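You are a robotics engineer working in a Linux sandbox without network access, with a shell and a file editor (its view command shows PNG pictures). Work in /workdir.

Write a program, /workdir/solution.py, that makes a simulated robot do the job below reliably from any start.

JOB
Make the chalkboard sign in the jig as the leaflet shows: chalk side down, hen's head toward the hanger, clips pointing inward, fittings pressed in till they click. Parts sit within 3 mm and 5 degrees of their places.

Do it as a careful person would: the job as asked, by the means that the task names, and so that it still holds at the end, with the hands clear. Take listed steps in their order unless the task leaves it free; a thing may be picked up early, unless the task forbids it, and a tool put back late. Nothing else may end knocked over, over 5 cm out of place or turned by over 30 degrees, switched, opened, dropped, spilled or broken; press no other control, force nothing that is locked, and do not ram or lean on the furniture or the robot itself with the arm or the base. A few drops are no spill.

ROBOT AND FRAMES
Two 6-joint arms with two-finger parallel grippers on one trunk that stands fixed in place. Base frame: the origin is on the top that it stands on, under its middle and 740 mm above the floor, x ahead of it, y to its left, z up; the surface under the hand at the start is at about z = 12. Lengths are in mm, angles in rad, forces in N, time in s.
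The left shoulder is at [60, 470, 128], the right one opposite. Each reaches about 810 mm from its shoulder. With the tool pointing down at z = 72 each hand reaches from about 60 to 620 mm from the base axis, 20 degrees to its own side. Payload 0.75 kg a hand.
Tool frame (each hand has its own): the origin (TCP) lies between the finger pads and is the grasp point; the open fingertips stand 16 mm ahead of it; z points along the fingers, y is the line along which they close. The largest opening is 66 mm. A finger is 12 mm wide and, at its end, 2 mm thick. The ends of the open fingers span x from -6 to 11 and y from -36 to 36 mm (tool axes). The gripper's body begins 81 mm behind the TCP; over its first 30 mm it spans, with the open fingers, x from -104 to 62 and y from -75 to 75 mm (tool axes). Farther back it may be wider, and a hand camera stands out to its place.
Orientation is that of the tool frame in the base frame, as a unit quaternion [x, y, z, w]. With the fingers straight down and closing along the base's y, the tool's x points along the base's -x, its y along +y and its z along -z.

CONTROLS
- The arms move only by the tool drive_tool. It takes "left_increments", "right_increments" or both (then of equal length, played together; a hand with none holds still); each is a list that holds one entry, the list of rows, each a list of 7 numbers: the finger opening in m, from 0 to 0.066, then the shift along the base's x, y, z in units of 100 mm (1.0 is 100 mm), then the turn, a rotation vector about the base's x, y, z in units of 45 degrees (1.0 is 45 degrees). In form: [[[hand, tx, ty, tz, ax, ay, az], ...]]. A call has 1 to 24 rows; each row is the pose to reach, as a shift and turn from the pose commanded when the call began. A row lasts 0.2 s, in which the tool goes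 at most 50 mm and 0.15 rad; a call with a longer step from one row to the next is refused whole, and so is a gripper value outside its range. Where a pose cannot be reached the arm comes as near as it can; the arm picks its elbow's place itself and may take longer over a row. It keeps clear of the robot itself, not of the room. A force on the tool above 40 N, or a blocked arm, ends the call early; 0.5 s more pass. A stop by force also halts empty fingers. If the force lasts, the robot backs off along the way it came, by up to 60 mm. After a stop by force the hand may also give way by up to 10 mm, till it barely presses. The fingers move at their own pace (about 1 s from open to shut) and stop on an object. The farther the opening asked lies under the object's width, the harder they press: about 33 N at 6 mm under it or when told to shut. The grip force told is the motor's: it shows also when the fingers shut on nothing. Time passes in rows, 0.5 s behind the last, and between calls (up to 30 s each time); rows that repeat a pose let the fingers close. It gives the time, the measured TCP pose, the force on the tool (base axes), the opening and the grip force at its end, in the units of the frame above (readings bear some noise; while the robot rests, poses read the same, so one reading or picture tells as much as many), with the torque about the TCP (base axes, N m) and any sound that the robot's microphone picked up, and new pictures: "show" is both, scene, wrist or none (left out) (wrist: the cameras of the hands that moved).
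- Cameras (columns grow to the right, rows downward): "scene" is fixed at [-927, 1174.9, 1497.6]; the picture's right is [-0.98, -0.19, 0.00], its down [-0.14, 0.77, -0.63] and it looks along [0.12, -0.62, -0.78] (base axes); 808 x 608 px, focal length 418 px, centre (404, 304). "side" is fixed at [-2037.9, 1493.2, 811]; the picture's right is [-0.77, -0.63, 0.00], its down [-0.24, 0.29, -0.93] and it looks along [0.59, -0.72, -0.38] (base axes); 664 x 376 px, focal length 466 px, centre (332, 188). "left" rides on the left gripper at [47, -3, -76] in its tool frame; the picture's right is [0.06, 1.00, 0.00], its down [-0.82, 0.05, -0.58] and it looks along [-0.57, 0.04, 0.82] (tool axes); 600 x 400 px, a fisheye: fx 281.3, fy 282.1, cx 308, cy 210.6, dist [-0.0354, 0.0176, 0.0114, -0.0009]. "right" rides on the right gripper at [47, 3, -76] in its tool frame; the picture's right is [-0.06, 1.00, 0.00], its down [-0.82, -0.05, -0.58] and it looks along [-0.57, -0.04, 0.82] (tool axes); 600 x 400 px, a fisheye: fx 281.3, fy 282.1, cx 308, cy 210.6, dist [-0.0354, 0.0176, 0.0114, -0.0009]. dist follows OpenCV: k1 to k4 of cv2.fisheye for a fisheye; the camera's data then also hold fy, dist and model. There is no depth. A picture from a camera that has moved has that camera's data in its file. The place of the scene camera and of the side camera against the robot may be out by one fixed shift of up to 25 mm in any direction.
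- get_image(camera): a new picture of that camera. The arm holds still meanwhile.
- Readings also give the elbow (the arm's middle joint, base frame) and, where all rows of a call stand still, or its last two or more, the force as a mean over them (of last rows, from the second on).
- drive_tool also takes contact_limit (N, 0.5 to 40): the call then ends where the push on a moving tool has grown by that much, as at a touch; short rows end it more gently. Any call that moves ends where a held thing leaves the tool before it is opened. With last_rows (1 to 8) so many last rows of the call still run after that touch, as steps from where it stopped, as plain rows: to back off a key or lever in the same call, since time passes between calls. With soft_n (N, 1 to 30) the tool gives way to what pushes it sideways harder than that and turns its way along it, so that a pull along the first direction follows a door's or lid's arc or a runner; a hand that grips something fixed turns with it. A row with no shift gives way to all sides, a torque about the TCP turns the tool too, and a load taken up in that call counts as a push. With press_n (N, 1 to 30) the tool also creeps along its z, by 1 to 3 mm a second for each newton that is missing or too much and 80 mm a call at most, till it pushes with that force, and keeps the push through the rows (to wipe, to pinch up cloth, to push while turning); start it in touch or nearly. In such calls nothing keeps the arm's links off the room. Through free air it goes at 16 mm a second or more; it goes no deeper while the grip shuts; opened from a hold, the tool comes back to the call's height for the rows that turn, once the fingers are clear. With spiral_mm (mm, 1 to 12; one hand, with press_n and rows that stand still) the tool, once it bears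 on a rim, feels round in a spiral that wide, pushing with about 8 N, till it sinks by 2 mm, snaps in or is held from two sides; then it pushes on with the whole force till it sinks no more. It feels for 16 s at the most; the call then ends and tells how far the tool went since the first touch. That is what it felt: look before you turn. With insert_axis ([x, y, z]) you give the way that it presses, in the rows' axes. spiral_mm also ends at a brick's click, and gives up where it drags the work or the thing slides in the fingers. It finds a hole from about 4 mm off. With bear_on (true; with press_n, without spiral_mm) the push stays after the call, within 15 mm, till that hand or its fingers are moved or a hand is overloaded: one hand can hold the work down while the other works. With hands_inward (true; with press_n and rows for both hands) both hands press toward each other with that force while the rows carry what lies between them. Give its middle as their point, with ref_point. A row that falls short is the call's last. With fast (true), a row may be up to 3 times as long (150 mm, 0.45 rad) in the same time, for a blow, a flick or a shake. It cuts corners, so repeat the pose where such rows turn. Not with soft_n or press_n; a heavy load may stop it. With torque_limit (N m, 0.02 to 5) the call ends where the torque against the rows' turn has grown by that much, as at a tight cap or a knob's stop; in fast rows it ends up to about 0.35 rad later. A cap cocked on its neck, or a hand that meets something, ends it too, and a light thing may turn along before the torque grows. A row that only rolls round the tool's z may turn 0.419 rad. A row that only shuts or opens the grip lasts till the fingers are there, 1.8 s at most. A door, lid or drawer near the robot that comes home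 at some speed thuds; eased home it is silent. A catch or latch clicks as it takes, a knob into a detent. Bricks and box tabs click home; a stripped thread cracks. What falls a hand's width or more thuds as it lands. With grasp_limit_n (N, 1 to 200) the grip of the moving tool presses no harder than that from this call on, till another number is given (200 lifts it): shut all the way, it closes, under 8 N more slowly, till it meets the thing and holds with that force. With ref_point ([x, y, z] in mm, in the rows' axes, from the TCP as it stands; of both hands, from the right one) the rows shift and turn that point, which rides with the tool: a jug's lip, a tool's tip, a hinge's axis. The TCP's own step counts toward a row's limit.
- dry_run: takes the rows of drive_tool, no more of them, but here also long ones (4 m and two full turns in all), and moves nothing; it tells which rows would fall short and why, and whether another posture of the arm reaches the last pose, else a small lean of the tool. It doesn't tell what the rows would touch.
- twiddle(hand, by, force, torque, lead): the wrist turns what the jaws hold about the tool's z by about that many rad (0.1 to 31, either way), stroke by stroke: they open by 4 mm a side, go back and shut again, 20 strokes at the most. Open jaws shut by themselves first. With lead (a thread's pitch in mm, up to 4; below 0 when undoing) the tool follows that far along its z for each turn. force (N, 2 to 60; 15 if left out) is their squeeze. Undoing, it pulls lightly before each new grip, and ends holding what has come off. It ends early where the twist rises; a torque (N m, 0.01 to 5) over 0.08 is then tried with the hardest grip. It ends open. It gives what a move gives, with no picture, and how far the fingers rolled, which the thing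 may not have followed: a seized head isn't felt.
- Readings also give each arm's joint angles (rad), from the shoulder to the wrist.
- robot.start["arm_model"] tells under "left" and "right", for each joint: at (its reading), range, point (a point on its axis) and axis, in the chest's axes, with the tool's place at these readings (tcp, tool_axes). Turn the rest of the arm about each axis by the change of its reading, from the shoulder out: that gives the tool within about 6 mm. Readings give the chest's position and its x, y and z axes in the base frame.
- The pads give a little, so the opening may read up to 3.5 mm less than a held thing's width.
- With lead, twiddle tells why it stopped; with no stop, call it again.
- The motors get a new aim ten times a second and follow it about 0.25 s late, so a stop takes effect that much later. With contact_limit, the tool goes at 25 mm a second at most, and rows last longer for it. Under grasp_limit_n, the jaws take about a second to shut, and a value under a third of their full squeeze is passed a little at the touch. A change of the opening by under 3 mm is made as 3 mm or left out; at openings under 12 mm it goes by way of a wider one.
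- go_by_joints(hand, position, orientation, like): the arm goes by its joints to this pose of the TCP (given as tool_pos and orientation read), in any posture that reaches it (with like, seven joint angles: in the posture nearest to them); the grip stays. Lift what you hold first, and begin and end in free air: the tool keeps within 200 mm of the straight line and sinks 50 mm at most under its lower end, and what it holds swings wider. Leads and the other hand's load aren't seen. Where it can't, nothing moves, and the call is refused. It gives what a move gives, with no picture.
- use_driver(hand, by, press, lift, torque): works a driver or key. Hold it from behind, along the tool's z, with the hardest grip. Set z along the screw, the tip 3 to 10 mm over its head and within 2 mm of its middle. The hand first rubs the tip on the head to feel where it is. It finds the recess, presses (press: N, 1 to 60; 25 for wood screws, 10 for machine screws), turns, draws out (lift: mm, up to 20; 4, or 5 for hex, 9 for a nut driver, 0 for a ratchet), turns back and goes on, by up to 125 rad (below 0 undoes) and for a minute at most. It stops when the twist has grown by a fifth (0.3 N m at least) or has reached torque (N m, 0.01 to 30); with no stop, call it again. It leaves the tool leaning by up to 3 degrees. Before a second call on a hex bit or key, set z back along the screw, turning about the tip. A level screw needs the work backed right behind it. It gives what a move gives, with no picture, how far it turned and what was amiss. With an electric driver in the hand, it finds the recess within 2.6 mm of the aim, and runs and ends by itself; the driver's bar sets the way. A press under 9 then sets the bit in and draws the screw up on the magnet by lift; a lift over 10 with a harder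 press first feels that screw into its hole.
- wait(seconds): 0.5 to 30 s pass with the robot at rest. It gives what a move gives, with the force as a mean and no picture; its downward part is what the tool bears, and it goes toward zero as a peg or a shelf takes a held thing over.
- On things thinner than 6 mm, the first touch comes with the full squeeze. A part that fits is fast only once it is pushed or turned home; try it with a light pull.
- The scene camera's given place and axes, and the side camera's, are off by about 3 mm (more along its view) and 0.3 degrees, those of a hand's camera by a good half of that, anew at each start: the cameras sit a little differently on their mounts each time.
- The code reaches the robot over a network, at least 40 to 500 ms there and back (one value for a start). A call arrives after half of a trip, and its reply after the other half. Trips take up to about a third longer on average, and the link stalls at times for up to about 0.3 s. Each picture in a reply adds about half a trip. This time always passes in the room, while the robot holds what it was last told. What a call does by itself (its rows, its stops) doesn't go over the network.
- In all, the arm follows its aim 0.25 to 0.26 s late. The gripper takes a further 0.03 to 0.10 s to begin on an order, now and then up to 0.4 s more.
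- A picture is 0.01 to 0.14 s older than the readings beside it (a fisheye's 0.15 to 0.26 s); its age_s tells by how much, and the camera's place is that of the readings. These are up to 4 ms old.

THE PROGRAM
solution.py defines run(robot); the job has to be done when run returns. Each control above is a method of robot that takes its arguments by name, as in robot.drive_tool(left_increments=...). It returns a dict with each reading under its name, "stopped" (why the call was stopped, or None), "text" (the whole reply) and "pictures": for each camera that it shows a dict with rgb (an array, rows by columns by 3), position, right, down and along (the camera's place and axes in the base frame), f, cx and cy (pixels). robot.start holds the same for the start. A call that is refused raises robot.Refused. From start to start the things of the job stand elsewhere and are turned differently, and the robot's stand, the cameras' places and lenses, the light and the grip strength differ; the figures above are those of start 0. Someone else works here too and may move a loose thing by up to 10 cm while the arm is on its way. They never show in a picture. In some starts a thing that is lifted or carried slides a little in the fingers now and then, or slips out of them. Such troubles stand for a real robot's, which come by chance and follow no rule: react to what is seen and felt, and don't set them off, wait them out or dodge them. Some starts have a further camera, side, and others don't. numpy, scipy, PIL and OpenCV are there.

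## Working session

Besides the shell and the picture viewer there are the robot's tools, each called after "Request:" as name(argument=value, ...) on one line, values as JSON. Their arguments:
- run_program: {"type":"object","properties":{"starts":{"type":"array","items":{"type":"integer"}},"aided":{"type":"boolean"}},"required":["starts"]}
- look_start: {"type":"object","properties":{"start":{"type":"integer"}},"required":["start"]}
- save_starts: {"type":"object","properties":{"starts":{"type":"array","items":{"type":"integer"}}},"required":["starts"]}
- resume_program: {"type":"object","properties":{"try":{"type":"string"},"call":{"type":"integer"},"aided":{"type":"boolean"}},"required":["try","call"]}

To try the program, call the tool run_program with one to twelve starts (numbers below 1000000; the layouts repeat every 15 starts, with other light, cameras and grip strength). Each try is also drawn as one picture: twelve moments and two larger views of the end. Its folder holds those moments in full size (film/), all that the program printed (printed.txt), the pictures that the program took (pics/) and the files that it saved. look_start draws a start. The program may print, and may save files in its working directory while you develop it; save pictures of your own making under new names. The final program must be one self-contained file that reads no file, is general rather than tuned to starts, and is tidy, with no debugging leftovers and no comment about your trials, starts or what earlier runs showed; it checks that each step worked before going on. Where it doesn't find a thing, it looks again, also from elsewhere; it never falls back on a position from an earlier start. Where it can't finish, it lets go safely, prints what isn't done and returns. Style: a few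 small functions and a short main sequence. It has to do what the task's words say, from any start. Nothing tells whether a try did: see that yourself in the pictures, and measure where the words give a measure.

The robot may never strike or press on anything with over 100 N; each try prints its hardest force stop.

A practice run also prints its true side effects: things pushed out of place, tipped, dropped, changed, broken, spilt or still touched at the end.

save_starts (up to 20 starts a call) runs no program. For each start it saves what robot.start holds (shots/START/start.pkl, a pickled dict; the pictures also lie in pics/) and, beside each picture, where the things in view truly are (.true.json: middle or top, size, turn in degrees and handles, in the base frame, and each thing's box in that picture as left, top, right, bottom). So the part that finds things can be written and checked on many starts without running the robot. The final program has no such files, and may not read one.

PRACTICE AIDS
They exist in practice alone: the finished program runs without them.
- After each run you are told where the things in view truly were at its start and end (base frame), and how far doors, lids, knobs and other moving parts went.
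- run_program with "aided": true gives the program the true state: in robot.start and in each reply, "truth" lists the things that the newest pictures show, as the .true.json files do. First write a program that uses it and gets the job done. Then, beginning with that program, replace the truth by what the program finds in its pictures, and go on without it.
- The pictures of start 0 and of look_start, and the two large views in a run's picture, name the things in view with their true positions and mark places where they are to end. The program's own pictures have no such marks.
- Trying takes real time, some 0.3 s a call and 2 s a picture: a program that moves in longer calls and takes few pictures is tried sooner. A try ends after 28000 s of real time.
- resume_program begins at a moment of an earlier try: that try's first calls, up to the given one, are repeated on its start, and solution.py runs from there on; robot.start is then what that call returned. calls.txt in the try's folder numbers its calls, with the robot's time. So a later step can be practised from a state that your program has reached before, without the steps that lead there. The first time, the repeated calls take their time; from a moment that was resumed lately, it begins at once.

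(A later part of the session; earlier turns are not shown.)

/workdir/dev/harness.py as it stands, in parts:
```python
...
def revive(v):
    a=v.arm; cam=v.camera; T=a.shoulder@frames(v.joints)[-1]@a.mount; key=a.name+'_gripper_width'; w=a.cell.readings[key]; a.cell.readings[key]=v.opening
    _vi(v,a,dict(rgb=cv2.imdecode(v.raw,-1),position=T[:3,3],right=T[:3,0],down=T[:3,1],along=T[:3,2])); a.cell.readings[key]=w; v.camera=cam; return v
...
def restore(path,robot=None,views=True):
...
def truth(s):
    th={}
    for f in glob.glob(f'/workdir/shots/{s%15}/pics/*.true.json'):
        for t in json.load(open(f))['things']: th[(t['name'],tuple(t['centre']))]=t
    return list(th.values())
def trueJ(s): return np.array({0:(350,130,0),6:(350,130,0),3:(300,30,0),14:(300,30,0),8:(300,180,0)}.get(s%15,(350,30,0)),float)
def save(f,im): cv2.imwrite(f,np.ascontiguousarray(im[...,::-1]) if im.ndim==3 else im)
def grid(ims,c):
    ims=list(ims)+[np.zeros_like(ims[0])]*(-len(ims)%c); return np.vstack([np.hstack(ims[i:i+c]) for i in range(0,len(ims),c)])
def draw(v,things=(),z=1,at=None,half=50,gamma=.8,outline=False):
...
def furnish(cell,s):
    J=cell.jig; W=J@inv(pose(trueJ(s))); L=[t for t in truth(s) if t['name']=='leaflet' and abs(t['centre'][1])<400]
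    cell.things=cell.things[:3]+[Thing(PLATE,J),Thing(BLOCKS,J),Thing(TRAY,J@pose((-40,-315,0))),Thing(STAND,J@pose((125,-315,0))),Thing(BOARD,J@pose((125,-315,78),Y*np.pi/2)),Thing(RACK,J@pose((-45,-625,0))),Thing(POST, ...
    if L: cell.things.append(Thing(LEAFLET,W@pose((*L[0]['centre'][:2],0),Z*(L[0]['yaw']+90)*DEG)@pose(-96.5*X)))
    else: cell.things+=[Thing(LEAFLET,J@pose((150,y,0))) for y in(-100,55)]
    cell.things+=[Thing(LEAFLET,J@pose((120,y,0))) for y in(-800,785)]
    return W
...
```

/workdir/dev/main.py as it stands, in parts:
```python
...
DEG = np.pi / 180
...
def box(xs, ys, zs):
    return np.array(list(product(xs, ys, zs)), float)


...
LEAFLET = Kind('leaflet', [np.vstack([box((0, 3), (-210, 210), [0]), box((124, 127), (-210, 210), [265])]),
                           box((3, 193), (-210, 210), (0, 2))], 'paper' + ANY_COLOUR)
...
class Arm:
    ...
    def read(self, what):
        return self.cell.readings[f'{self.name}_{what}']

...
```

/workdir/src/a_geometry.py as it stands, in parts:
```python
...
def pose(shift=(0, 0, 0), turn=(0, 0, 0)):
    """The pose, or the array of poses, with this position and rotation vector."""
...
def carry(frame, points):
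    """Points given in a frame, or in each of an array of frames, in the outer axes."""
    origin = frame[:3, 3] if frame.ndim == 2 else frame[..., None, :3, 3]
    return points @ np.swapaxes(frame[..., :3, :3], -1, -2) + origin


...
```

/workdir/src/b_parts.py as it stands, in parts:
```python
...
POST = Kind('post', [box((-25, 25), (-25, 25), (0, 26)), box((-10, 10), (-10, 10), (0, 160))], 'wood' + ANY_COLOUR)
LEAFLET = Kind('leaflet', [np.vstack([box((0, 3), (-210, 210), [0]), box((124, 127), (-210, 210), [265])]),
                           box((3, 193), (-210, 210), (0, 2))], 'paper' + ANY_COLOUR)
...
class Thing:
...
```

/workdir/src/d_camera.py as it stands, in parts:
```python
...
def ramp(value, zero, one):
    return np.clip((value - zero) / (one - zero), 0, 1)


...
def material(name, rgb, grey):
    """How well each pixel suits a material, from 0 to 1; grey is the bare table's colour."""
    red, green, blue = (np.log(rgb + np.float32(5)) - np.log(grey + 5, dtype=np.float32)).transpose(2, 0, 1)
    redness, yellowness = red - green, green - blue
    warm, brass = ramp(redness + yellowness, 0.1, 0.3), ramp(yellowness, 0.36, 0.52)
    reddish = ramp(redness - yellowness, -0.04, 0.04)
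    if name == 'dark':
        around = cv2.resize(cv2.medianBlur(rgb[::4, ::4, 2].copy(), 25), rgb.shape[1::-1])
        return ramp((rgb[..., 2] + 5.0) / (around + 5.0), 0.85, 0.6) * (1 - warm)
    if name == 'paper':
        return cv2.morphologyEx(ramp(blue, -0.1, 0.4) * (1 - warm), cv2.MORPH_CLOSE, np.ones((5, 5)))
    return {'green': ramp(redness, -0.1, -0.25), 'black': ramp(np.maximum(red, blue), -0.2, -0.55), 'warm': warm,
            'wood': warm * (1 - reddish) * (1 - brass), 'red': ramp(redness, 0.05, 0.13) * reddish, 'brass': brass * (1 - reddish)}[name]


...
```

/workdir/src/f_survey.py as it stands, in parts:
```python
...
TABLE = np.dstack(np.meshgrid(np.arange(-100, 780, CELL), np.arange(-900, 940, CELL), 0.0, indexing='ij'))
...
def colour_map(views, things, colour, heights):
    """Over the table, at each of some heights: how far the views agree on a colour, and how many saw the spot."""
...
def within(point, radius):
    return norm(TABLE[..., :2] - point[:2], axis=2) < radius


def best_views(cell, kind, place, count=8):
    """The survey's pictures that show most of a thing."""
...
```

```bash
cd /workdir && cat src/f_survey.py; cat dev/harness.py; cat dev/build.py; cat solution.py
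```

```text
# ---------------------------------------------------------------- looking round

LEANS = np.array([(0, 0, 0)] + [(lean * np.cos(a), lean * np.sin(a), 0)
                                for lean in (0.3, 0.6) for a in np.arange(8) * 45 * DEG])
ATTITUDES = (pose(turn=LEANS)[:, None] @ spin(Z, np.arange(12) * 30 * DEG) @ DOWN).reshape(-1, 4, 4)
CELL = 4
TABLE = np.dstack(np.meshgrid(np.arange(-100, 780, CELL), np.arange(-900, 940, CELL), 0.0, indexing='ij'))
UNSEEN = Kind('unseen things', [box((120, 480), (-900, 900), (0, 150)), box((520, 800), (-900, 900), (0, 270))], 'none', 40)


def viewpoints(arm, point, distance, relief):
    """Tool poses from which the hand's camera sees a point past the fingers, and the joint angles there."""
    tools = ATTITUDES.copy()
    tools[:, :3, 3] = point - tools[:, :3, :3] @ (arm.camera[:3, 3] + distance * unit(np.array([-0.25, 0, 1])))
    joints, good = arm.reach(tools)
    good[good] = arm.room(joints[good], relief, arm.width) == 3
    return tools[good], joints[good]


def look_at(cell, point, earlier=(), near=140, arms=None):
    """A picture of a point from close by, and from another side than the earlier pictures."""
    relief, options = cell.relief(), []
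    for arm, distance in product(arms or cell.arms, (near, near + 50, near + 120)):
        for tool, joints in zip(*viewpoints(arm, point, distance, relief)):
            sight = (tool @ arm.camera)[:3, 3] - point
            hidden = relief.over(point + 14 * Z + np.linspace(0.1, 1, 60)[:, None] * sight, 2) < 0
            apart = min([norm(unit(sight) - unit(view.camera[:3, 3] - point)) for view in earlier] + [0.75])
            effort = 0.08 * norm(joints - arm.joints) + 0.3 * any(view.arm is not arm for view in earlier)
            options.append((apart + 0.5 * unit(sight)[2] - distance / 250 - effort - hidden, arm, tool))
    if not options:
        raise Trouble('no camera gets near enough')
    _, arm, tool = max(options, key=lambda option: option[0])
    cell.use(arm).travel(tool)
    return arm.look()


def sweep(cell, arm, height):
    """Pictures of the arm's side of the table from high up."""
    cell.use(arm)
    for radius, roll, bearings in ((260, 0, (-20, 15, 50, 80)), (400, 0, (60, 35, 10, -15)), (340, 150, (0, 35, 70))):
        for bearing in bearings:
            ahead = pose((60, 470 * arm.side, height)) @ spin(Z, -arm.side * bearing * DEG) @ pose(radius * X)
            arm.travel(ahead @ spin(Z, arm.side * roll * DEG) @ DOWN)
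            cell.views.append(arm.look())
    arm.grey = table_grey([view for view in cell.views if view.arm is arm])


def table_grey(views):
    colours = []
    for view in views:
        pixels = view.project(TABLE[::4, ::4])
        colours.append(sample(view.rgb, pixels)[sample(view.free.view(np.uint8), pixels) > 0])
    logs = np.log(np.vstack(colours) + 5)
    for tolerance in 0.2, 0.1, 0.05:
        tint = logs[:, 0] - logs[:, 2]
        logs = logs[abs(tint - np.median(tint)) < tolerance]
    return np.exp(logs.mean(0)) - 5


def sight_jig(view):
    """The jig's pose as one picture has it, and the information on that pose; None if too little of it shows."""
    blocks = np.array([solid.mean(0) for solid in BLOCKS.shape.solids])
    pixels = view.blobs('green', 25)
    if len(pixels) < 5:
        return None
    seen = view.onto(pixels, blocks[0, 2])
    turns = spin(Z, np.arange(-40, 41, 4) * DEG)
    places = np.repeat(turns, len(seen) * len(blocks), 0)
    places[:, :3, 3] = (seen[:, None] - carry(turns, blocks)[:, None]).reshape(-1, 3)
    distances = norm(seen[:, None] - carry(places, blocks)[:, None], axis=-1)
    best = np.exp(-distances.min(2) ** 2 / 200).sum(1).argmax()
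    met = distances[best].min(1) < 18
    if met.sum() < 5:
        return None
    pairs, spread = blocks[distances[best].argmin(1)[met]], np.repeat([30, 0.1], 3)
    step = least_squares(lambda x: np.r_[(view.project(carry(moved(places[best], x), pairs)) - pixels[met]).ravel(),
                                         x / spread], np.zeros(6), loss='soft_l1').x
    place, share, information = fit(BLOCKS, moved(places[best], step), [view], spread)
    return (view, inv(view.camera) @ place, information) if share > 0.4 else None


def sight_fingers(arm, views):
    """Where the camera sits on the hand, from the fingertips in its pictures."""
    tips = Kind('fingertips', list(finger_points(views[0].opening, (-12, 16))), 'finger', 1.5)
    found = []
    for view in views:
        tool = arm.tool(view.joints)
        near_tips = grown(view.cover(finger_points(view.opening, (0, 16)), tool), 14)
        place, share, _ = fit(tips, tool, [view], np.repeat([5, 1e-4], 3), (12, 8, 5, 3, 2), lambda _: near_tips)
        found.append((inv(place) @ view.camera)[:3, 3])
    return np.median(found, 0)


def calibrate(cell, sightings):
    """Fits the jig's pose and both arms' errors to the sightings of the jig."""
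    cameras = [sight_fingers(arm, [view for view in cell.views if view.arm is arm][-7:]) for arm in cell.arms]
    floor = np.diag(np.repeat([0.5, 0.002], 3) ** 2)
    groups = []
    for arm in cell.arms:
        own = [(view.joints, local, np.linalg.cholesky(inv(inv(information) + floor)).T)
               for view, local, information in sightings if view.arm is arm]
        groups.append([np.array(column) for column in zip(*own)])

    def misfit(x):
        cell.jig, out = pose((*x[36:38], 0), x[38] * Z), [x[:36]]
        for arm, errors, camera, (joints, local, weights) in zip(cell.arms, x[:36].reshape(2, 18), cameras, groups):
            arm.set_errors(errors)
            out += [np.einsum('nij,nj->ni', weights, gap(cell.jig, arm.tool(joints) @ arm.camera @ local)).ravel(),
                    (arm.camera[:3, 3] - camera) / 0.2]
        return np.concatenate(out)

    middle = np.median([(view.camera @ local)[:2, 3] for view, local, _ in sightings], 0)
    sol = least_squares(misfit, np.r_[cell.arms[0].errors, cell.arms[1].errors, middle, 0], loss='soft_l1', f_scale=2)
    misfit(sol.x)
    debug('calibrate', len(sightings), np.sqrt(np.mean(sol.fun[36:] ** 2)), sol.x[36:], cameras, sol.x[:36])
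    for view in cell.views:
        view.camera = view.arm.tool(view.joints) @ view.arm.camera


def circle_jig(cell, arm, count, distances):
    """Looks at the jig from postures that differ as much as they can from those used so far."""
    relief = cell.relief()
    aims = carry(cell.jig, box((-40, 40), (-50, 50), [20]))
    tools, joints = (np.concatenate(column) for column in zip(*(
        viewpoints(arm, aim, distance, relief) for aim, distance in product(aims, distances))))
    used, chosen = [view.joints for view in cell.views if view.arm is arm], []
    for _ in range(count):
        chosen.append(norm((joints[:, None] - used) * (2, 2, 2, 2, 2, 0.7), axis=2).min(1).argmax())
        used.append(joints[chosen[-1]])
    for index in sorted(chosen, key=lambda index: joints[index, 5]):
        cell.use(arm).travel(tools[index])
        cell.views.append(arm.look())
    return cell.views[-count:]


def colour_map(views, things, colour, heights):
    """Over the table, at each of some heights: how far the views agree on a colour, and how many saw the spot."""
    points = np.vstack([TABLE + np.multiply.outer(height, Z) for height in heights])
    total = count = 0
    for view in views:
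        votes = view.votes(points, colour, things)
        total, count = total + votes, count + abs(votes)
    return np.split(total / (count + 0.3), len(heights)), np.split(count, len(heights))


def match_plan(kind, maps, heights, turns, zone):
    """How well, and at which pose within a zone, a large thing's sections best match the colour maps."""
    half = int(norm(kind.shape.points, axis=1).max() / CELL) + 5
    around = CELL * np.dstack(np.mgrid[-half:half + 1, -half:half + 1, :1])
    best = -np.inf, None
    for turn in turns:
        score = np.where(zone, 0.0, -9.0)
        for colours, height in zip(maps, heights):
            section = carry(inv(turn), around.reshape(-1, 3) + (0.1, 0.1, height))
            inside = kind.shape.holds(section).reshape(around.shape[:2])
            border = grown(inside, 4) & ~grown(inside, 1)
            kernel = inside / inside.sum() - 0.5 * border / border.sum()
            score += cv2.filter2D(colours, -1, kernel, borderType=cv2.BORDER_CONSTANT) / len(heights)
        if score.max() > best[0]:
            best = score.max(), pose(TABLE.reshape(-1, 3)[score.argmax()]) @ turn
    return best


def within(point, radius):
    return norm(TABLE[..., :2] - point[:2], axis=2) < radius


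def best_views(cell, kind, place, count=8):
    """The survey's pictures that show most of a thing."""
    points = carry(place, kind.shape.points)[None]

    def worth(view):
        pixels = view.project(points)
        shown = sample(view.free.view(np.uint8), pixels) * view.unhidden(points, pixels, 5)
        return shown.mean() / norm(points.mean(1) - view.camera[:3, 3]) ** 0.5
    return sorted(cell.views, key=worth)[-count:]


LEVEL = 10, 10, 1e-3, 1e-5, 1e-5, 0.1


def find_large(cell, kind, heights, zone, swing=12, doubt=(0, 0, 0)):
    """Finds a large thing that stands level in a zone; its edges are tried along the way in which it is in doubt."""
    turns = pose(-cell.jig[:3, 3]) @ cell.jig @ spin(Z, np.arange(-swing, swing + 1, 4) * DEG)
    score, guess = match_plan(kind, colour_map(cell.views, cell.things, kind.colour, heights)[0], heights, turns, zone)
    if score < 0.2:
        debug('none', kind.name, score)
        return None
    views, count = best_views(cell, kind, guess), int(norm(doubt) / 10)
    place, share, _ = max((fit(kind, guess @ pose(np.multiply(doubt, step / max(count, 1))), views, LEVEL, (8, 5, 3))
                           for step in range(-count, count + 1)), key=lambda result: result[1])
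    debug('large', kind.name, score, share, gap(guess, place)[[0, 1, 5]], inv(cell.jig) @ place)
    cell.things.append(Thing(kind, place))
    return cell.things[-1]


def find_bench(cell):
    """Finds what stands round the jig."""
    cell.things += [Thing(kind, cell.jig) for kind in (PLATE, BLOCKS, NEIGHBOURS)]
    jig = cell.jig[:3, 3]
    tray = find_large(cell, TRAY, [15], within(jig, 600))
    stand = find_large(cell, STAND, [24], within(tray.middle, 300), doubt=30 * X)
    cell.things.append(Thing(BOARD, stand.place @ pose(78 * Z, 90 * DEG * Y)))
    rack = find_large(cell, RACK, [15, 70], within(tray.middle, 450), doubt=20 * Y)
    if rack:
        find_large(cell, POST, [15, 70], within(rack.middle, 250), swing=0)
    find_large(cell, LEAFLET, [1, 60], within(jig, 400) & (TABLE[..., 0] > jig[0]), doubt=100 * Y)


import sys, pickle, time, json, glob, os, copy
sys.path.insert(0,'/workdir/dev')
import numpy as np, cv2
cv2.setNumThreads(1)
import main as M
from main import *
np.set_printoptions(linewidth=220,suppress=True,precision=2)
PLAIN=('left_','right_','chest','time','left joints','right joints')
def fmt(a):
    if isinstance(a,np.ndarray) and a.shape==(4,4): return '<%s %s>'%(a[:3,3].round(1),np.degrees(Rotation.from_matrix(a[:3,:3]).as_euler('ZYX')).round(1))
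    if isinstance(a,(float,np.floating)): return '%.2f'%a
    if isinstance(a,(list,tuple)): return '('+' '.join(map(fmt,a))+')'
    return str(a)
class Rec:
    def __init__(s,robot):
        import warnings; warnings.simplefilter('ignore')
        s.r=robot; s.start=robot.start; s.Refused=robot.Refused; s.n=0; s.f=open('log.pkl','wb'); s.t=open('dbg.txt','w'); s.t0=time.time(); s.last=robot.start
        M.debug=s.debug
    def debug(s,*a): s.t.write('[%d %.0fs/%.0f] '%(s.n,time.time()-s.t0,time.process_time())+' '.join(map(fmt,a))+'\n'); s.t.flush()
    def __getattr__(s,name):
        def call(**kw):
            s.n+=1
            r=getattr(s.r,name)(**kw)
            if 'time' in r: s.last=r
            rec={k:v for k,v in r.items() if k!='pictures'}; rec['call']=(name,kw); rec['n']=s.n
            pickle.dump(rec,s.f); s.f.flush()
            odd=[l for l in r['text'].split('\n') if not l.startswith(PLAIN)]
            if odd and name!='get_image': s.debug('NOTE',' | '.join(odd))
            if name=='get_image':
                for p in r['pictures'].values(): p['n']=s.n
            return r
        return call
_vi=M.View.__init__
def _init(self,arm,picture): _vi(self,arm,picture); self.raw=cv2.imencode('.png',picture['rgb'])[1]; self.n=picture.get('n')
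M.View.__init__=_init
M.View.__getstate__=lambda v:{k:getattr(v,k) for k in('arm','opening','joints','camera','raw','n')}
M.Lens.__getstate__=lambda v:{}
M.Cell.__getstate__=lambda c:{**c.__dict__,'robot':None,'readings':{k:v for k,v in c.readings.items() if k!='pictures'}}
def _kind(name): return next(v for v in vars(M).values() if isinstance(v,M.Kind) and v.name==name)
M.Kind.__reduce__=lambda k:(_kind,(k.name,))
PIC=dict(f=281.3,fy=282.1,cx=308.0,cy=210.6,dist=np.array([-0.0354,0.0176,0.0114,-0.0009]),rgb=np.zeros((400,600,3),np.uint8))
LENS=None
def revive(v):
    a=v.arm; cam=v.camera; T=a.shoulder@frames(v.joints)[-1]@a.mount; key=a.name+'_gripper_width'; w=a.cell.readings[key]; a.cell.readings[key]=v.opening
    _vi(v,a,dict(rgb=cv2.imdecode(v.raw,-1),position=T[:3,3],right=T[:3,0],down=T[:3,1],along=T[:3,2])); a.cell.readings[key]=w; v.camera=cam; return v
def dump(name,cell,**extra): pickle.dump((cell,extra),open(name+'.pkl','wb'))
def restore(path,robot=None,views=True):
    global LENS
    cell,extra=pickle.load(open(path,'rb')); LENS=LENS or M.Lens(PIC)
    for a in cell.arms: a.lens=LENS
    if views:
        for v in cell.views: revive(v)
        for a in cell.arms:
            if not hasattr(a,'grey'): a.grey=table_grey([v for v in cell.views if v.arm is a])
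    if robot: cell.robot=robot; cell.readings=robot.start
    return cell,extra
def startno(): return int(os.getcwd().split('start')[-1].split('_')[0])
def truth(s):
    th={}
    for f in glob.glob(f'/workdir/shots/{s%15}/pics/*.true.json'):
        for t in json.load(open(f))['things']: th[(t['name'],tuple(t['centre']))]=t
    return list(th.values())
def trueJ(s): return np.array({0:(350,130,0),6:(350,130,0),3:(300,30,0),14:(300,30,0),8:(300,180,0)}.get(s%15,(350,30,0)),float)
def save(f,im): cv2.imwrite(f,np.ascontiguousarray(im[...,::-1]) if im.ndim==3 else im)
def grid(ims,c):
    ims=list(ims)+[np.zeros_like(ims[0])]*(-len(ims)%c); return np.vstack([np.hstack(ims[i:i+c]) for i in range(0,len(ims),c)])
def draw(v,things=(),z=1,at=None,half=50,gamma=.8,outline=False):
    A=np.array([[z,0,z/2-.5],[0,z,z/2-.5]],float); size=(int(600*z),int(400*z))
    if at is not None: c=v.project(at); A[:,2]=z*(half-c); size=(int(2*half*z),)*2
    im=cv2.warpAffine(cv2.imdecode(v.raw,-1),A,size,flags=cv2.INTER_CUBIC); im=(255*(im/255)**gamma).astype(np.uint8)
    for t in things:
        P,_,o=t.kind.shape.edges((inv(t.place)@v.camera)[:3,3])
        for u,oo in zip(v.project(carry(t.place,P))*z+A[:,2],o):
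            if oo or not outline: cv2.circle(im,(int(round(u[0])),int(round(u[1]))),0 if z<3 else 1,(0,255,255) if oo else (255,0,255),-1)
    return im
def furnish(cell,s):
    J=cell.jig; W=J@inv(pose(trueJ(s))); L=[t for t in truth(s) if t['name']=='leaflet' and abs(t['centre'][1])<400]
    cell.things=cell.things[:3]+[Thing(PLATE,J),Thing(BLOCKS,J),Thing(TRAY,J@pose((-40,-315,0))),Thing(STAND,J@pose((125,-315,0))),Thing(BOARD,J@pose((125,-315,78),Y*np.pi/2)),Thing(RACK,J@pose((-45,-625,0))),Thing(POST,J@pose((75,-680,0)))]
    if L: cell.things.append(Thing(LEAFLET,W@pose((*L[0]['centre'][:2],0),Z*(L[0]['yaw']+90)*DEG)@pose(-96.5*X)))
    else: cell.things+=[Thing(LEAFLET,J@pose((150,y,0))) for y in(-100,55)]
    cell.things+=[Thing(LEAFLET,J@pose((120,y,0))) for y in(-800,785)]
    return W
def loud(): M.debug=lambda *a:print('  ',*map(fmt,a))
import glob,re,sys
src=''.join(open(f).read() for f in sorted(glob.glob('/workdir/src/*.py'))).rstrip()+'\n'
open('/workdir/dev/main.py','w').write(src+"\n\ndef debug(*a, **k):\n    pass\n")
import sys; sys.path.insert(0,'/workdir/dev')
from harness import *
def run(robot):
    r=Rec(robot); cell=Cell(r); s=startno(); D=r.debug
    unseen=Thing(UNSEEN,pose()); cell.things.append(unseen)
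    for arm in cell.arms: sweep(cell,arm,235)
    S=[x for x in map(sight_jig,cell.views) if x]; calibrate(cell,S)
    for arm in cell.arms[::-1]: S+=[x for x in map(sight_jig,circle_jig(cell,arm,5,(290,340))) if x]
    calibrate(cell,S); dump('b',cell); D('calibrated')
    W=furnish(cell,s); close=[]
    for t in sorted(truth(s),key=lambda t:-t['centre'][1]):
        rail='rail' in t['name']
        if rail or t['name'].split()[-1] in('joiner','clip','hanger'):
            V=[]
            try:
                for k in range(1 if rail else 3): V.append(look_at(cell,carry(W,np.array(t['centre'])),V,230 if rail else 140))
            except Trouble as e: print(t['name'],e)
            close.append((t,V))
    dump('c',cell,close=close)
    print('done',time.time()-r.t0,time.process_time())
```

View /workdir/start0/pics/000_scene.png

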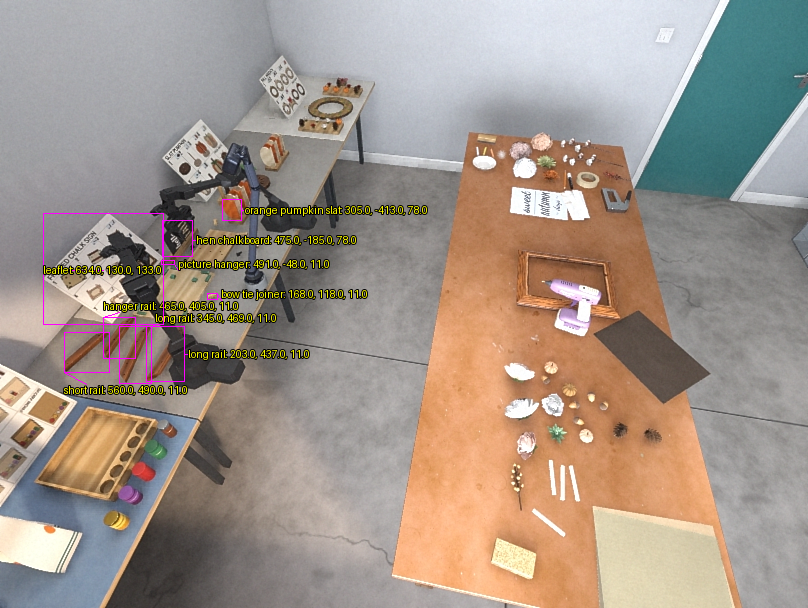

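```bash
cd /workdir && ls runs v | head -80; cat dev/t7.py; cat dev/t8.py; cat dev/fake.py; cat dev/mont.py; ls runs/008_start1 runs/008_start1/film
```

```text
runs:
002_start0
003_start0
004_start0
004_start1
004_start8
005_start0
006_start0
007_start0
007_start3
007_start8
008_start1
008_start11
008_start12
008_start14
008_start2
008_start3
008_start4
008_start5
008_start6
008_start7
008_start8
008_start9

v:
obs.pkl
views0.pkl
from harness import *
ims=[]
def run(s):
    out=[]; M.debug=lambda *a:out.append('%s %.2f/%.2f %s'%(a[1][:5],a[2],a[3],np.r_[a[5][:2,3],np.degrees(np.arctan2(a[5][1,0],a[5][0,0]))].round().astype(int).tolist()) if a[0]=='large' else 'NONE %s %.2f'%a[1:3])
    t=time.time(); cell,_=restore(f'runs/008_start{s}/b.pkl'); cell.things=cell.things[:3]; find_bench(cell)
    z=TABLE[...,0]>-50
    o=list(out[1:])
    for k in(LONG_RAIL,LONG_RAIL,SHORT_RAIL,SHORT_RAIL): find_large(cell,k,[17],z,180)
    out[:]=o+[' '.join(x[6:15] for x in out[-4:])]
    L=[t for t in truth(s) if t['name']=='leaflet']
    if L: out.append(str((pose(L[0]['centre']-trueJ(s),Z*(L[0]['yaw']+90)*DEG)@pose(-96.5*X))[:2,3].round()))
    print(s,round(time.time()-t),' | '.join(out).replace(', ',','),flush=True); dump(f'runs/008_start{s}/d',cell)
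    return [cv2.resize(draw(cell.views[k],cell.things),None,fx=.9,fy=.9,interpolation=cv2.INTER_AREA)[::-1,::-1] for k in(0,7,11,12,19,20)]
from multiprocessing import Pool
R=Pool(2).map(run,(1,2,3,4,5,6,7,8,9,11,12,14),1)

from harness import *
ims=[]; D={}
col={k:k for k in('joiner','clip','hanger','rail')}
for s in(1,3,4,5,8,9,12):
    cell,ex=restore(f'runs/008_start{s}/c.pkl'); W=furnish(cell,s); ref={}
    def table(v):
        P=box(np.arange(20,760,8.),np.arange(-500,500,8.),[0]); R=cell.relief(); P=P[R.over(P[:,None]+8*Z,2)>0]
        u=v.project(P)[None]; ok=sample(v.free.astype(np.float32),u)[0]>.9; c=np.log(sample(v.rgb,u)[0][ok]+5); c=c[abs(c[:,0]-c[:,2])<.3]; return np.median(c,0)
    for a in cell.arms:
        T=np.array([table(v) for v in cell.views if v.arm is a]); ref[a.name]=np.median(T,0); print(s,a.name,np.exp(ref[a.name]).round(),'sd lum',T[:,1].std().round(2),'rg',(T[:,0]-T[:,1]).std().round(3),'gb',(T[:,1]-T[:,2]).std().round(3))
    def put(v,P,c):
        u=v.project(P)[None]; ok=sample(v.free.astype(np.float32),u)[0]>.9; x=np.log(sample(v.rgb,u)[0][ok]+5)-ref[v.arm.name]
        D.setdefault(c,[]).append(np.c_[x[:,0]-x[:,1],x[:,1]-x[:,2],x[:,1]])
    for t,V in ex['close']:
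        for v in V:
            revive(v); k=t['name'].split()[-1]; c=carry(W,np.array(t['centre']))
            put(v,c+(0,0,0 if k=='clip' else 7)+np.random.randn(5,3)*1.5,col[k])
            if k!='rail' and v is V[1]: ims.append(draw(v,at=c,z=1.1,half=68,gamma=1))
    for v in cell.views:
        put(v,carry(cell.jig,box((-30,30),(-50,50),[12])),'plate'); put(v,carry(cell.jig,box((-70,0),(-250,-350),[16])),'tray'); put(v,carry(cell.jig,box((-170,-200),(-200,-100,0),[0])),'table')
for k,x in D.items(): print(k,*np.percentile(np.vstack(x),[2,10,50,90,98],axis=0).T)
save('v/a.png',grid(ims,11))
from harness import *
class Fake:
    class Refused(Exception): pass
    def __init__(s,n=0):
        s.start=pickle.load(open(f'/workdir/shots/{n}/start.pkl','rb')); s.st=dict(s.start)
    def drive_tool(s,**kw):
        for h in('left','right'):
            if h+'_increments' in kw:
                R=np.array(kw[h+'_increments'][0]); T0=pose(s.st[h+'_tool_pos'],Rotation.from_quat(s.st[h+'_orientation']).as_rotvec())
                Ts=np.concatenate([[T0],moved(T0,R[:,1:]*np.repeat([100,45*DEG],3))]); g=gap(Ts[:-1],Ts[1:])
                assert norm(g[:,:3],axis=1).max()<50 and norm(g[:,3:],axis=1).max()<.15 and len(R)<=24,g
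                s.st[h+'_tool_pos']=Ts[-1][:3,3]; s.st[h+'_orientation']=Rotation.from_matrix(Ts[-1][:3,:3]).as_quat()
                print(h,len(R),fmt(Ts[-1]),Ts[:,2,3].min().round(),Ts[:,2,3].max().round())
        s.st['text']='time'; return dict(s.st)
    def get_image(s,camera): return dict(text='',pictures={camera:dict(s.start['pictures'][camera])})
if __name__=='__main__':
    os.makedirs('/tmp/x_start0',exist_ok=True); os.chdir('/tmp/x_start0'); sys.path.insert(0,'/workdir'); import solution; solution.run(Fake()); print(open('dbg.txt').read())
import sys
from PIL import Image, ImageDraw
def mont(files,out,cols=3,scale=1.0,rot=180,crop=None):
    ims=[]
    for f in files:
        im=Image.open(f).convert('RGB')
        if crop: im=im.crop(crop)
        im=im.rotate(rot); im=im.resize((int(im.width*scale),int(im.height*scale)),Image.BICUBIC)
        ImageDraw.Draw(im).text((3,3),f.split('/')[-1],fill=(255,255,0)); ims.append(im)
    w,h=ims[0].size; rows=(len(ims)+cols-1)//cols
    M=Image.new('RGB',(w*cols,h*rows))
    for i,im in enumerate(ims): M.paste(im,((i%cols)*w,(i//cols)*h))
    M.save(out)
if __name__=='__main__':
    import argparse
    p=argparse.ArgumentParser(); p.add_argument('f',nargs='+'); p.add_argument('-o',default='v/a.png'); p.add_argument('-c',type=int,default=3); p.add_argument('-s',type=float,default=1); p.add_argument('-r',type=int,default=180); p.add_argument('-k',default=None)
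    a=p.parse_args(); mont(a.f,a.o,a.c,a.s,a.r,tuple(map(int,a.k.split(','))) if a.k else None)
runs/008_start1:
b.pkl
c.pkl
calls.txt
d.pkl
dbg.txt
film
film.png
log.pkl
pics
printed.txt
solution.py

runs/008_start1/film:
00_0s.png
01_18s.png
02_39s.png
03_56s.png
04_76s.png
05_95s.png
06_116s.png
07_144s.png
08_171s.png
09_210s.png
10_253s.png
11_320s.png
```

```bash
cd /workdir && cat > dev/t9.py <<'E'
from harness import *
ims=[]
for s in(1,3,4,5,8,9,12):
    cell,ex=restore(f'runs/008_start{s}/c.pkl',views=False); W=furnish(cell,s)
    for t,V in ex['close']:
        k=t['name'].split()[-1]
        if k!='rail' and V:
            v=revive(V[0]); ims.append(draw(v,at=carry(W,np.array(t['centre'])),z=1.0,half=64,gamma=.9))
save('v/a.png',grid(ims,10))
E
rm -f v/a.png; python3 dev/t9.py; ls runs/008_start1/pics | head -80 | tr '\n' ' '
```

```text
000_left.json 000_left.png 000_right.json 000_right.png 000_scene.json 000_scene.png 000_side.json 000_side.png 004_left.json 004_left.png 006_left.json 006_left.png 009_left.json 009_left.png 011_left.json 011_left.png 014_left.json 014_left.png 016_left.json 016_left.png 019_left.json 019_left.png 021_left.json 021_left.png 025_left.json 025_left.png 027_left.json 027_left.png 030_left.json 030_left.png 034_right.json 034_right.png 036_right.json 036_right.png 039_right.json 039_right.png 041_right.json 041_right.png 043_right.json 043_right.png 046_right.json 046_right.png 049_right.json 049_right.png 051_right.json 051_right.png 055_right.json 055_right.png 057_right.json 057_right.png 060_right.json 060_right.png 066_right.json 066_right.png 069_right.json 069_right.png 071_right.json 071_right.png 074_right.json 074_right.png 078_right.json 078_right.png 084_left.json 084_left.png 089_left.json 089_left.png 091_left.json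 091_left.png 094_left.json 094_left.png 096_left.json 096_left.png 099_left.json 099_left.png 101_left.json 101_left.png 103_left.json 103_left.png 106_left.json 106_left.png 
```

View /workdir/v/a.png

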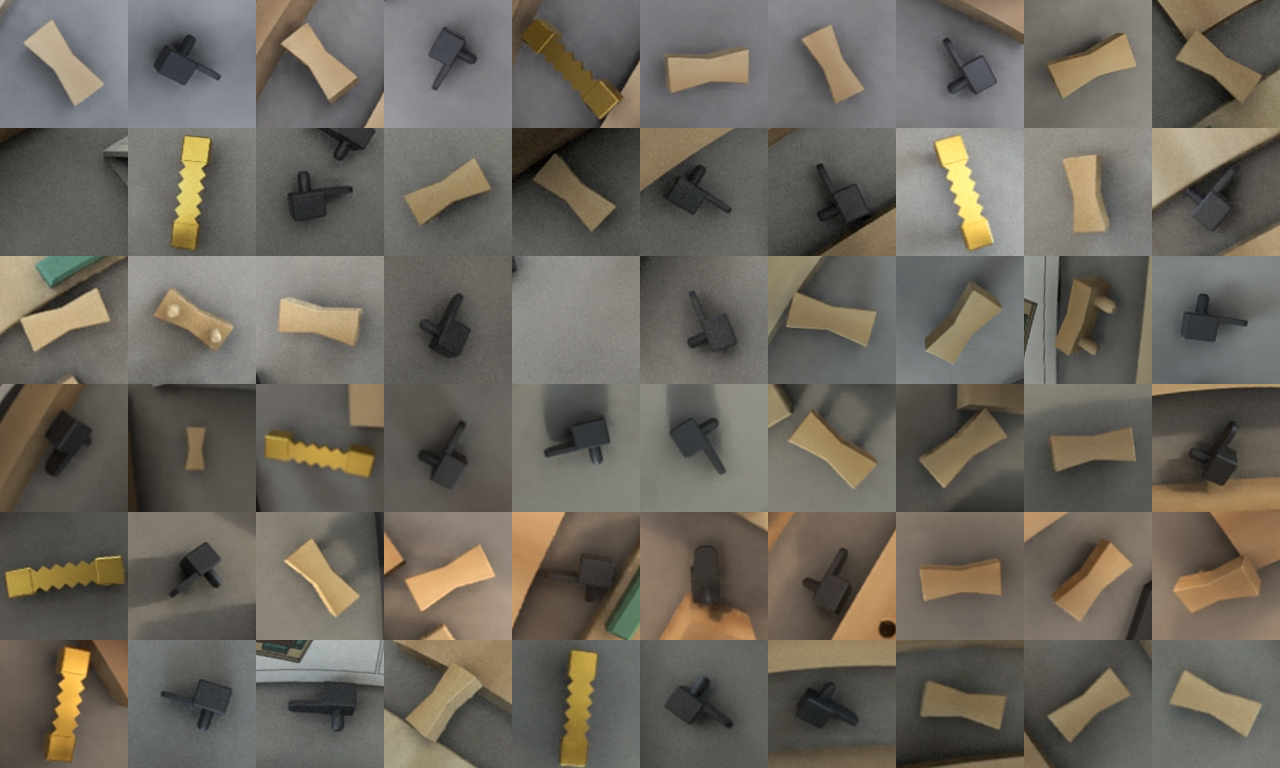

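```bash
cd /workdir && python3 - <<'E'
import re
p='src/d_camera.py'; s=open(p).read()
s=s.replace("""        return cv2.morphologyEx(ramp(blue, -0.1, 0.4) * (1 - warm), cv2.MORPH_CLOSE, np.ones((5, 5)))
""","""        return cv2.morphologyEx(ramp(blue, 0.1, 0.3) * (1 - warm), cv2.MORPH_CLOSE, np.ones((9, 9)))
    if name == 'finger':
        return ramp(rgb.max(2).astype(np.float32), 110, 70)
""")
open(p,'w').write(s)
E
python3 dev/build.py; cat > dev/t10.py <<'E'
from harness import *
def run(s):
    cell,_=restore(f'runs/008_start{s}/d.pkl'); cell.things=[t for t in cell.things if t.kind is not LEAFLET]
    W=cell.jig@inv(pose(trueJ(s))); L=[t for t in truth(s) if t['name']=='leaflet' and abs(t['centre'][1])<400]
    T=[Thing(LEAFLET,W@pose((*L[0]['centre'][:2],0),Z*(L[0]['yaw']+90)*DEG)@pose(-96.5*X))] if L else []
    m=colour_map(cell.views,cell.things,'paper',[1])[0][0]
    im=cv2.cvtColor(np.uint8(127+127*m)[::-1,::-1][:200,80:380],cv2.COLOR_GRAY2RGB)
    V=best_views(cell,LEAFLET,cell.jig@pose((170,0,0)),4)
    return [im]+[cv2.resize(draw(v,T),None,fx=.5,fy=.5,interpolation=cv2.INTER_AREA) for v in V]
from multiprocessing import Pool
R=Pool(2).map(run,(1,3,4,5,8,9),1)
save('v/a.png',grid(sum(R,[]),5))
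E
rm -f v/a.png; python3 dev/t10.py
```

```text
(no output)
```

View /workdir/v/a.png

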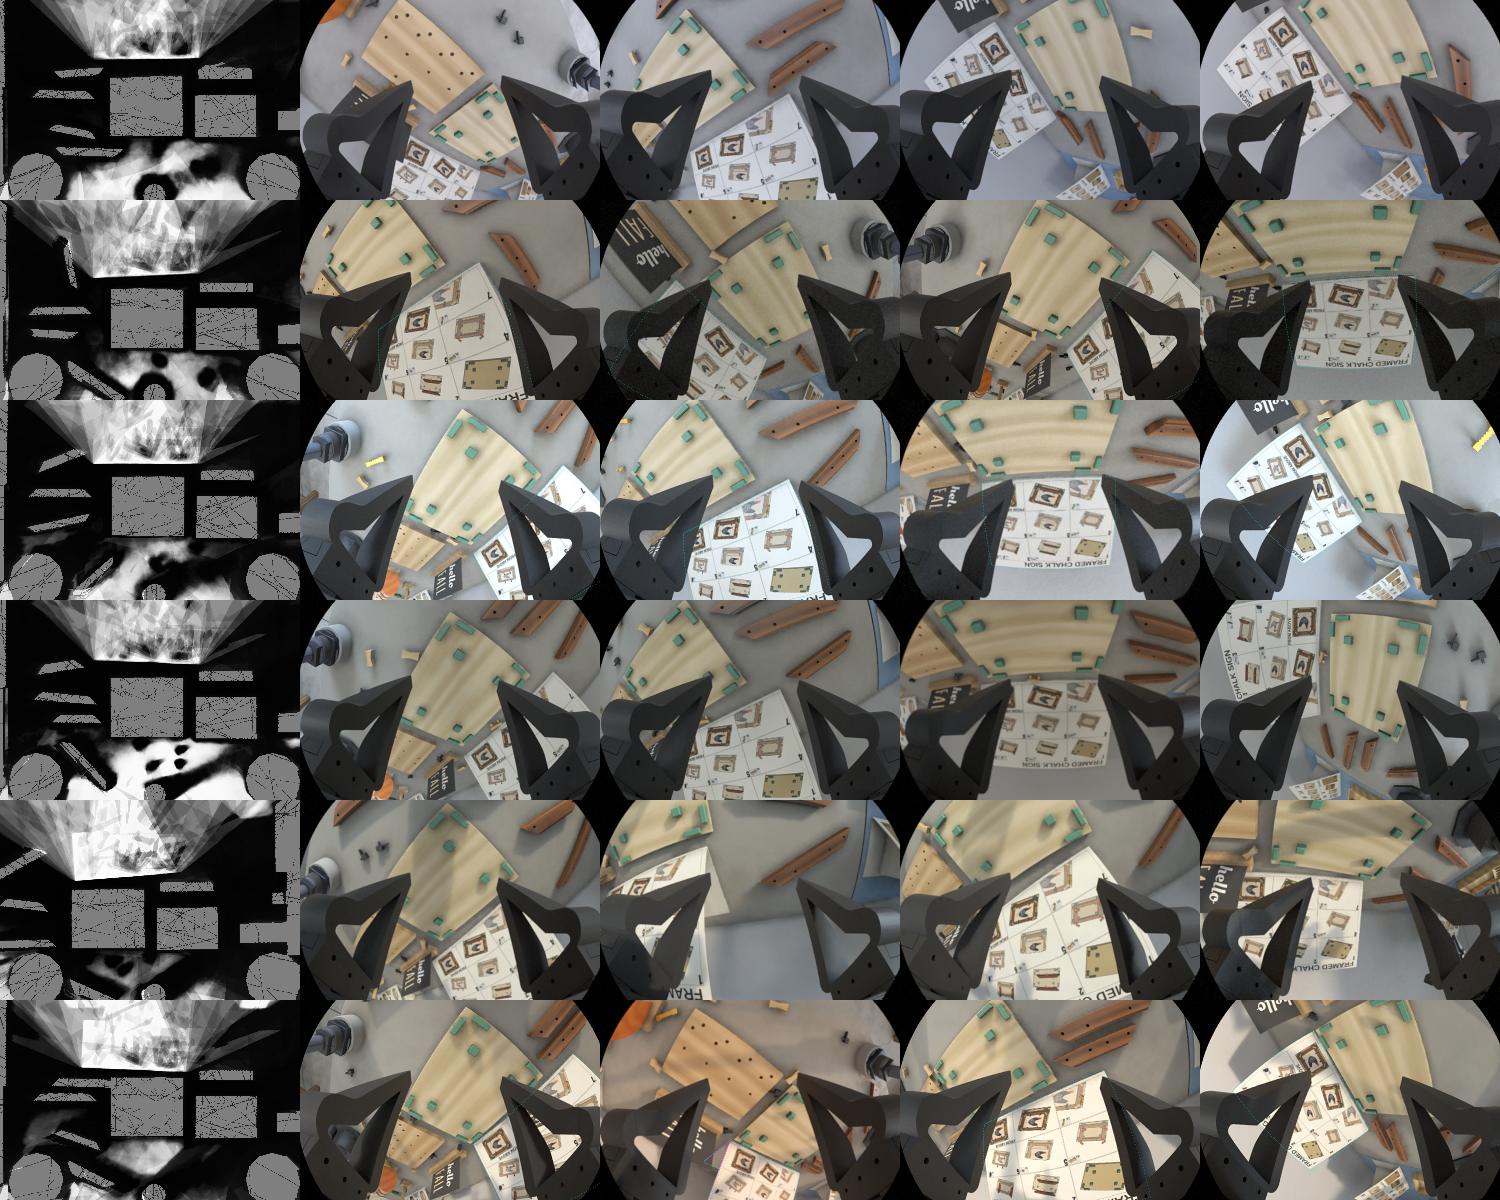

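```bash
cd /workdir && python3 - <<'E'
p='src/b_parts.py'; s=open(p).read()
s=s.replace("np.vstack([box((0, 3), (-210, 210), [0]), box((124, 127)","np.vstack([box((0, 20), (-210, 210), [0]), box((124, 127)")
open(p,'w').write(s)
p='src/f_survey.py'; s=open(p).read()
s=s.replace("LEAFLET, [1, 60], within(jig, 400) & (TABLE[..., 0] > jig[0]), doubt=100 * Y)","LEAFLET, [3], within(jig, 400) & (TABLE[..., 0] > jig[0]), doubt=20 * Y)")
open(p,'w').write(s)
E
python3 dev/build.py; time python3 dev/t7.py
```

```text
2 34 stand 0.95/0.45 [126,-314,0] | rack 0.85/0.39 [-59,-625,0] | post 0.94/0.29 [78,-676,0] | leafl 0.84/0.63 [175,26,2] | 1.35/0.69 1.21/0.72 1.25/0.75 1.03/0.70 | [173.  26.]
1 35 stand 0.98/0.60 [125,-315,0] | rack 0.93/0.42 [-60,-625,0] | post 0.95/0.33 [77,-676,-1] | leafl 0.83/0.54 [191,0,0] | 1.34/0.71 1.32/0.77 1.34/0.87 1.22/0.81
3 34 stand 0.75/0.67 [125,-315,0] | rack 0.93/0.35 [-59,-624,0] | post 0.97/0.28 [75,-674,-4] | leafl 0.72/0.54 [173,9,3] | 1.36/0.76 1.12/0.72 1.29/0.74 1.29/0.70 | [170.   9.]
4 35 stand 0.91/0.48 [125,-315,0] | rack 0.77/0.35 [-60,-624,0] | post 0.96/0.30 [75,-675,7] | leafl 0.96/0.54 [171,12,0] | 1.30/0.79 1.30/0.79 1.14/0.79 0.98/0.64 | [168.  13.]
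5 34 stand 0.89/0.49 [125,-314,0] | rack 0.80/0.35 [-60,-626,0] | post 0.97/0.26 [77,-677,2] | leafl 0.73/0.50 [181,1,-2] | 1.34/0.76 1.18/0.78 1.37/0.73 1.22/0.78
6 34 stand 0.87/0.44 [125,-315,0] | rack 0.80/0.34 [-60,-625,0] | post 0.95/0.28 [73,-678,1] | leafl 0.91/0.63 [155,17,3] | 1.29/0.68 1.07/0.42 0.99/0.57 0.94/0.61 | [153.  17.]
7 34 stand 0.95/0.63 [125,-314,0] | rack 0.93/0.39 [-59,-624,0] | post 0.96/0.28 [76,-675,3] | leafl 0.83/0.48 [192,0,0] | 1.36/0.80 1.29/0.60 1.38/0.72 1.27/0.77 | [188.   0.]
8 38 stand 0.83/0.55 [125,-314,0] | rack 0.87/0.34 [-59,-624,0] | post 1.00/0.30 [77,-676,0] | leafl 0.96/0.52 [169,-77,4] | 1.23/0.65 1.12/0.63 1.31/0.65 0.77/0.54
9 33 stand 0.95/0.63 [125,-314,0] | rack 0.81/0.30 [-59,-620,0] | post 0.95/0.28 [75,-676,4] | leafl 0.89/0.58 [149,55,-2] | 1.22/0.71 1.03/0.50 1.17/0.80 0.97/0.65 | [147.  54.]
11 33 stand 0.98/0.47 [125,-314,0] | rack 0.77/0.36 [-60,-625,0] | post 0.97/0.30 [77,-675,-1] | leafl 0.59/0.42 [164,-16,1] | 1.35/0.77 1.26/0.82 1.30/0.66 1.06/0.68 | [163. -99.]
12 31 stand 0.83/0.39 [125,-314,0] | rack 0.79/0.36 [-60,-625,0] | post 1.00/0.28 [78,-677,-1] | leafl 0.94/0.57 [190,0,0] | 1.34/0.73 1.15/0.67 1.25/0.69 1.07/0.66 | [188.   0.]
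14 28 stand 0.86/0.62 [125,-315,0] | rack 0.89/0.29 [-61,-626,0] | post 0.97/0.28 [75,-676,3] | leafl 1.00/0.54 [190,0,0] | 1.33/0.74 1.04/0.65 1.06/0.66 1.02/0.63 | [188.   0.]
real	3m26.285s
user	6m42.036s
sys	0m5.903s
```

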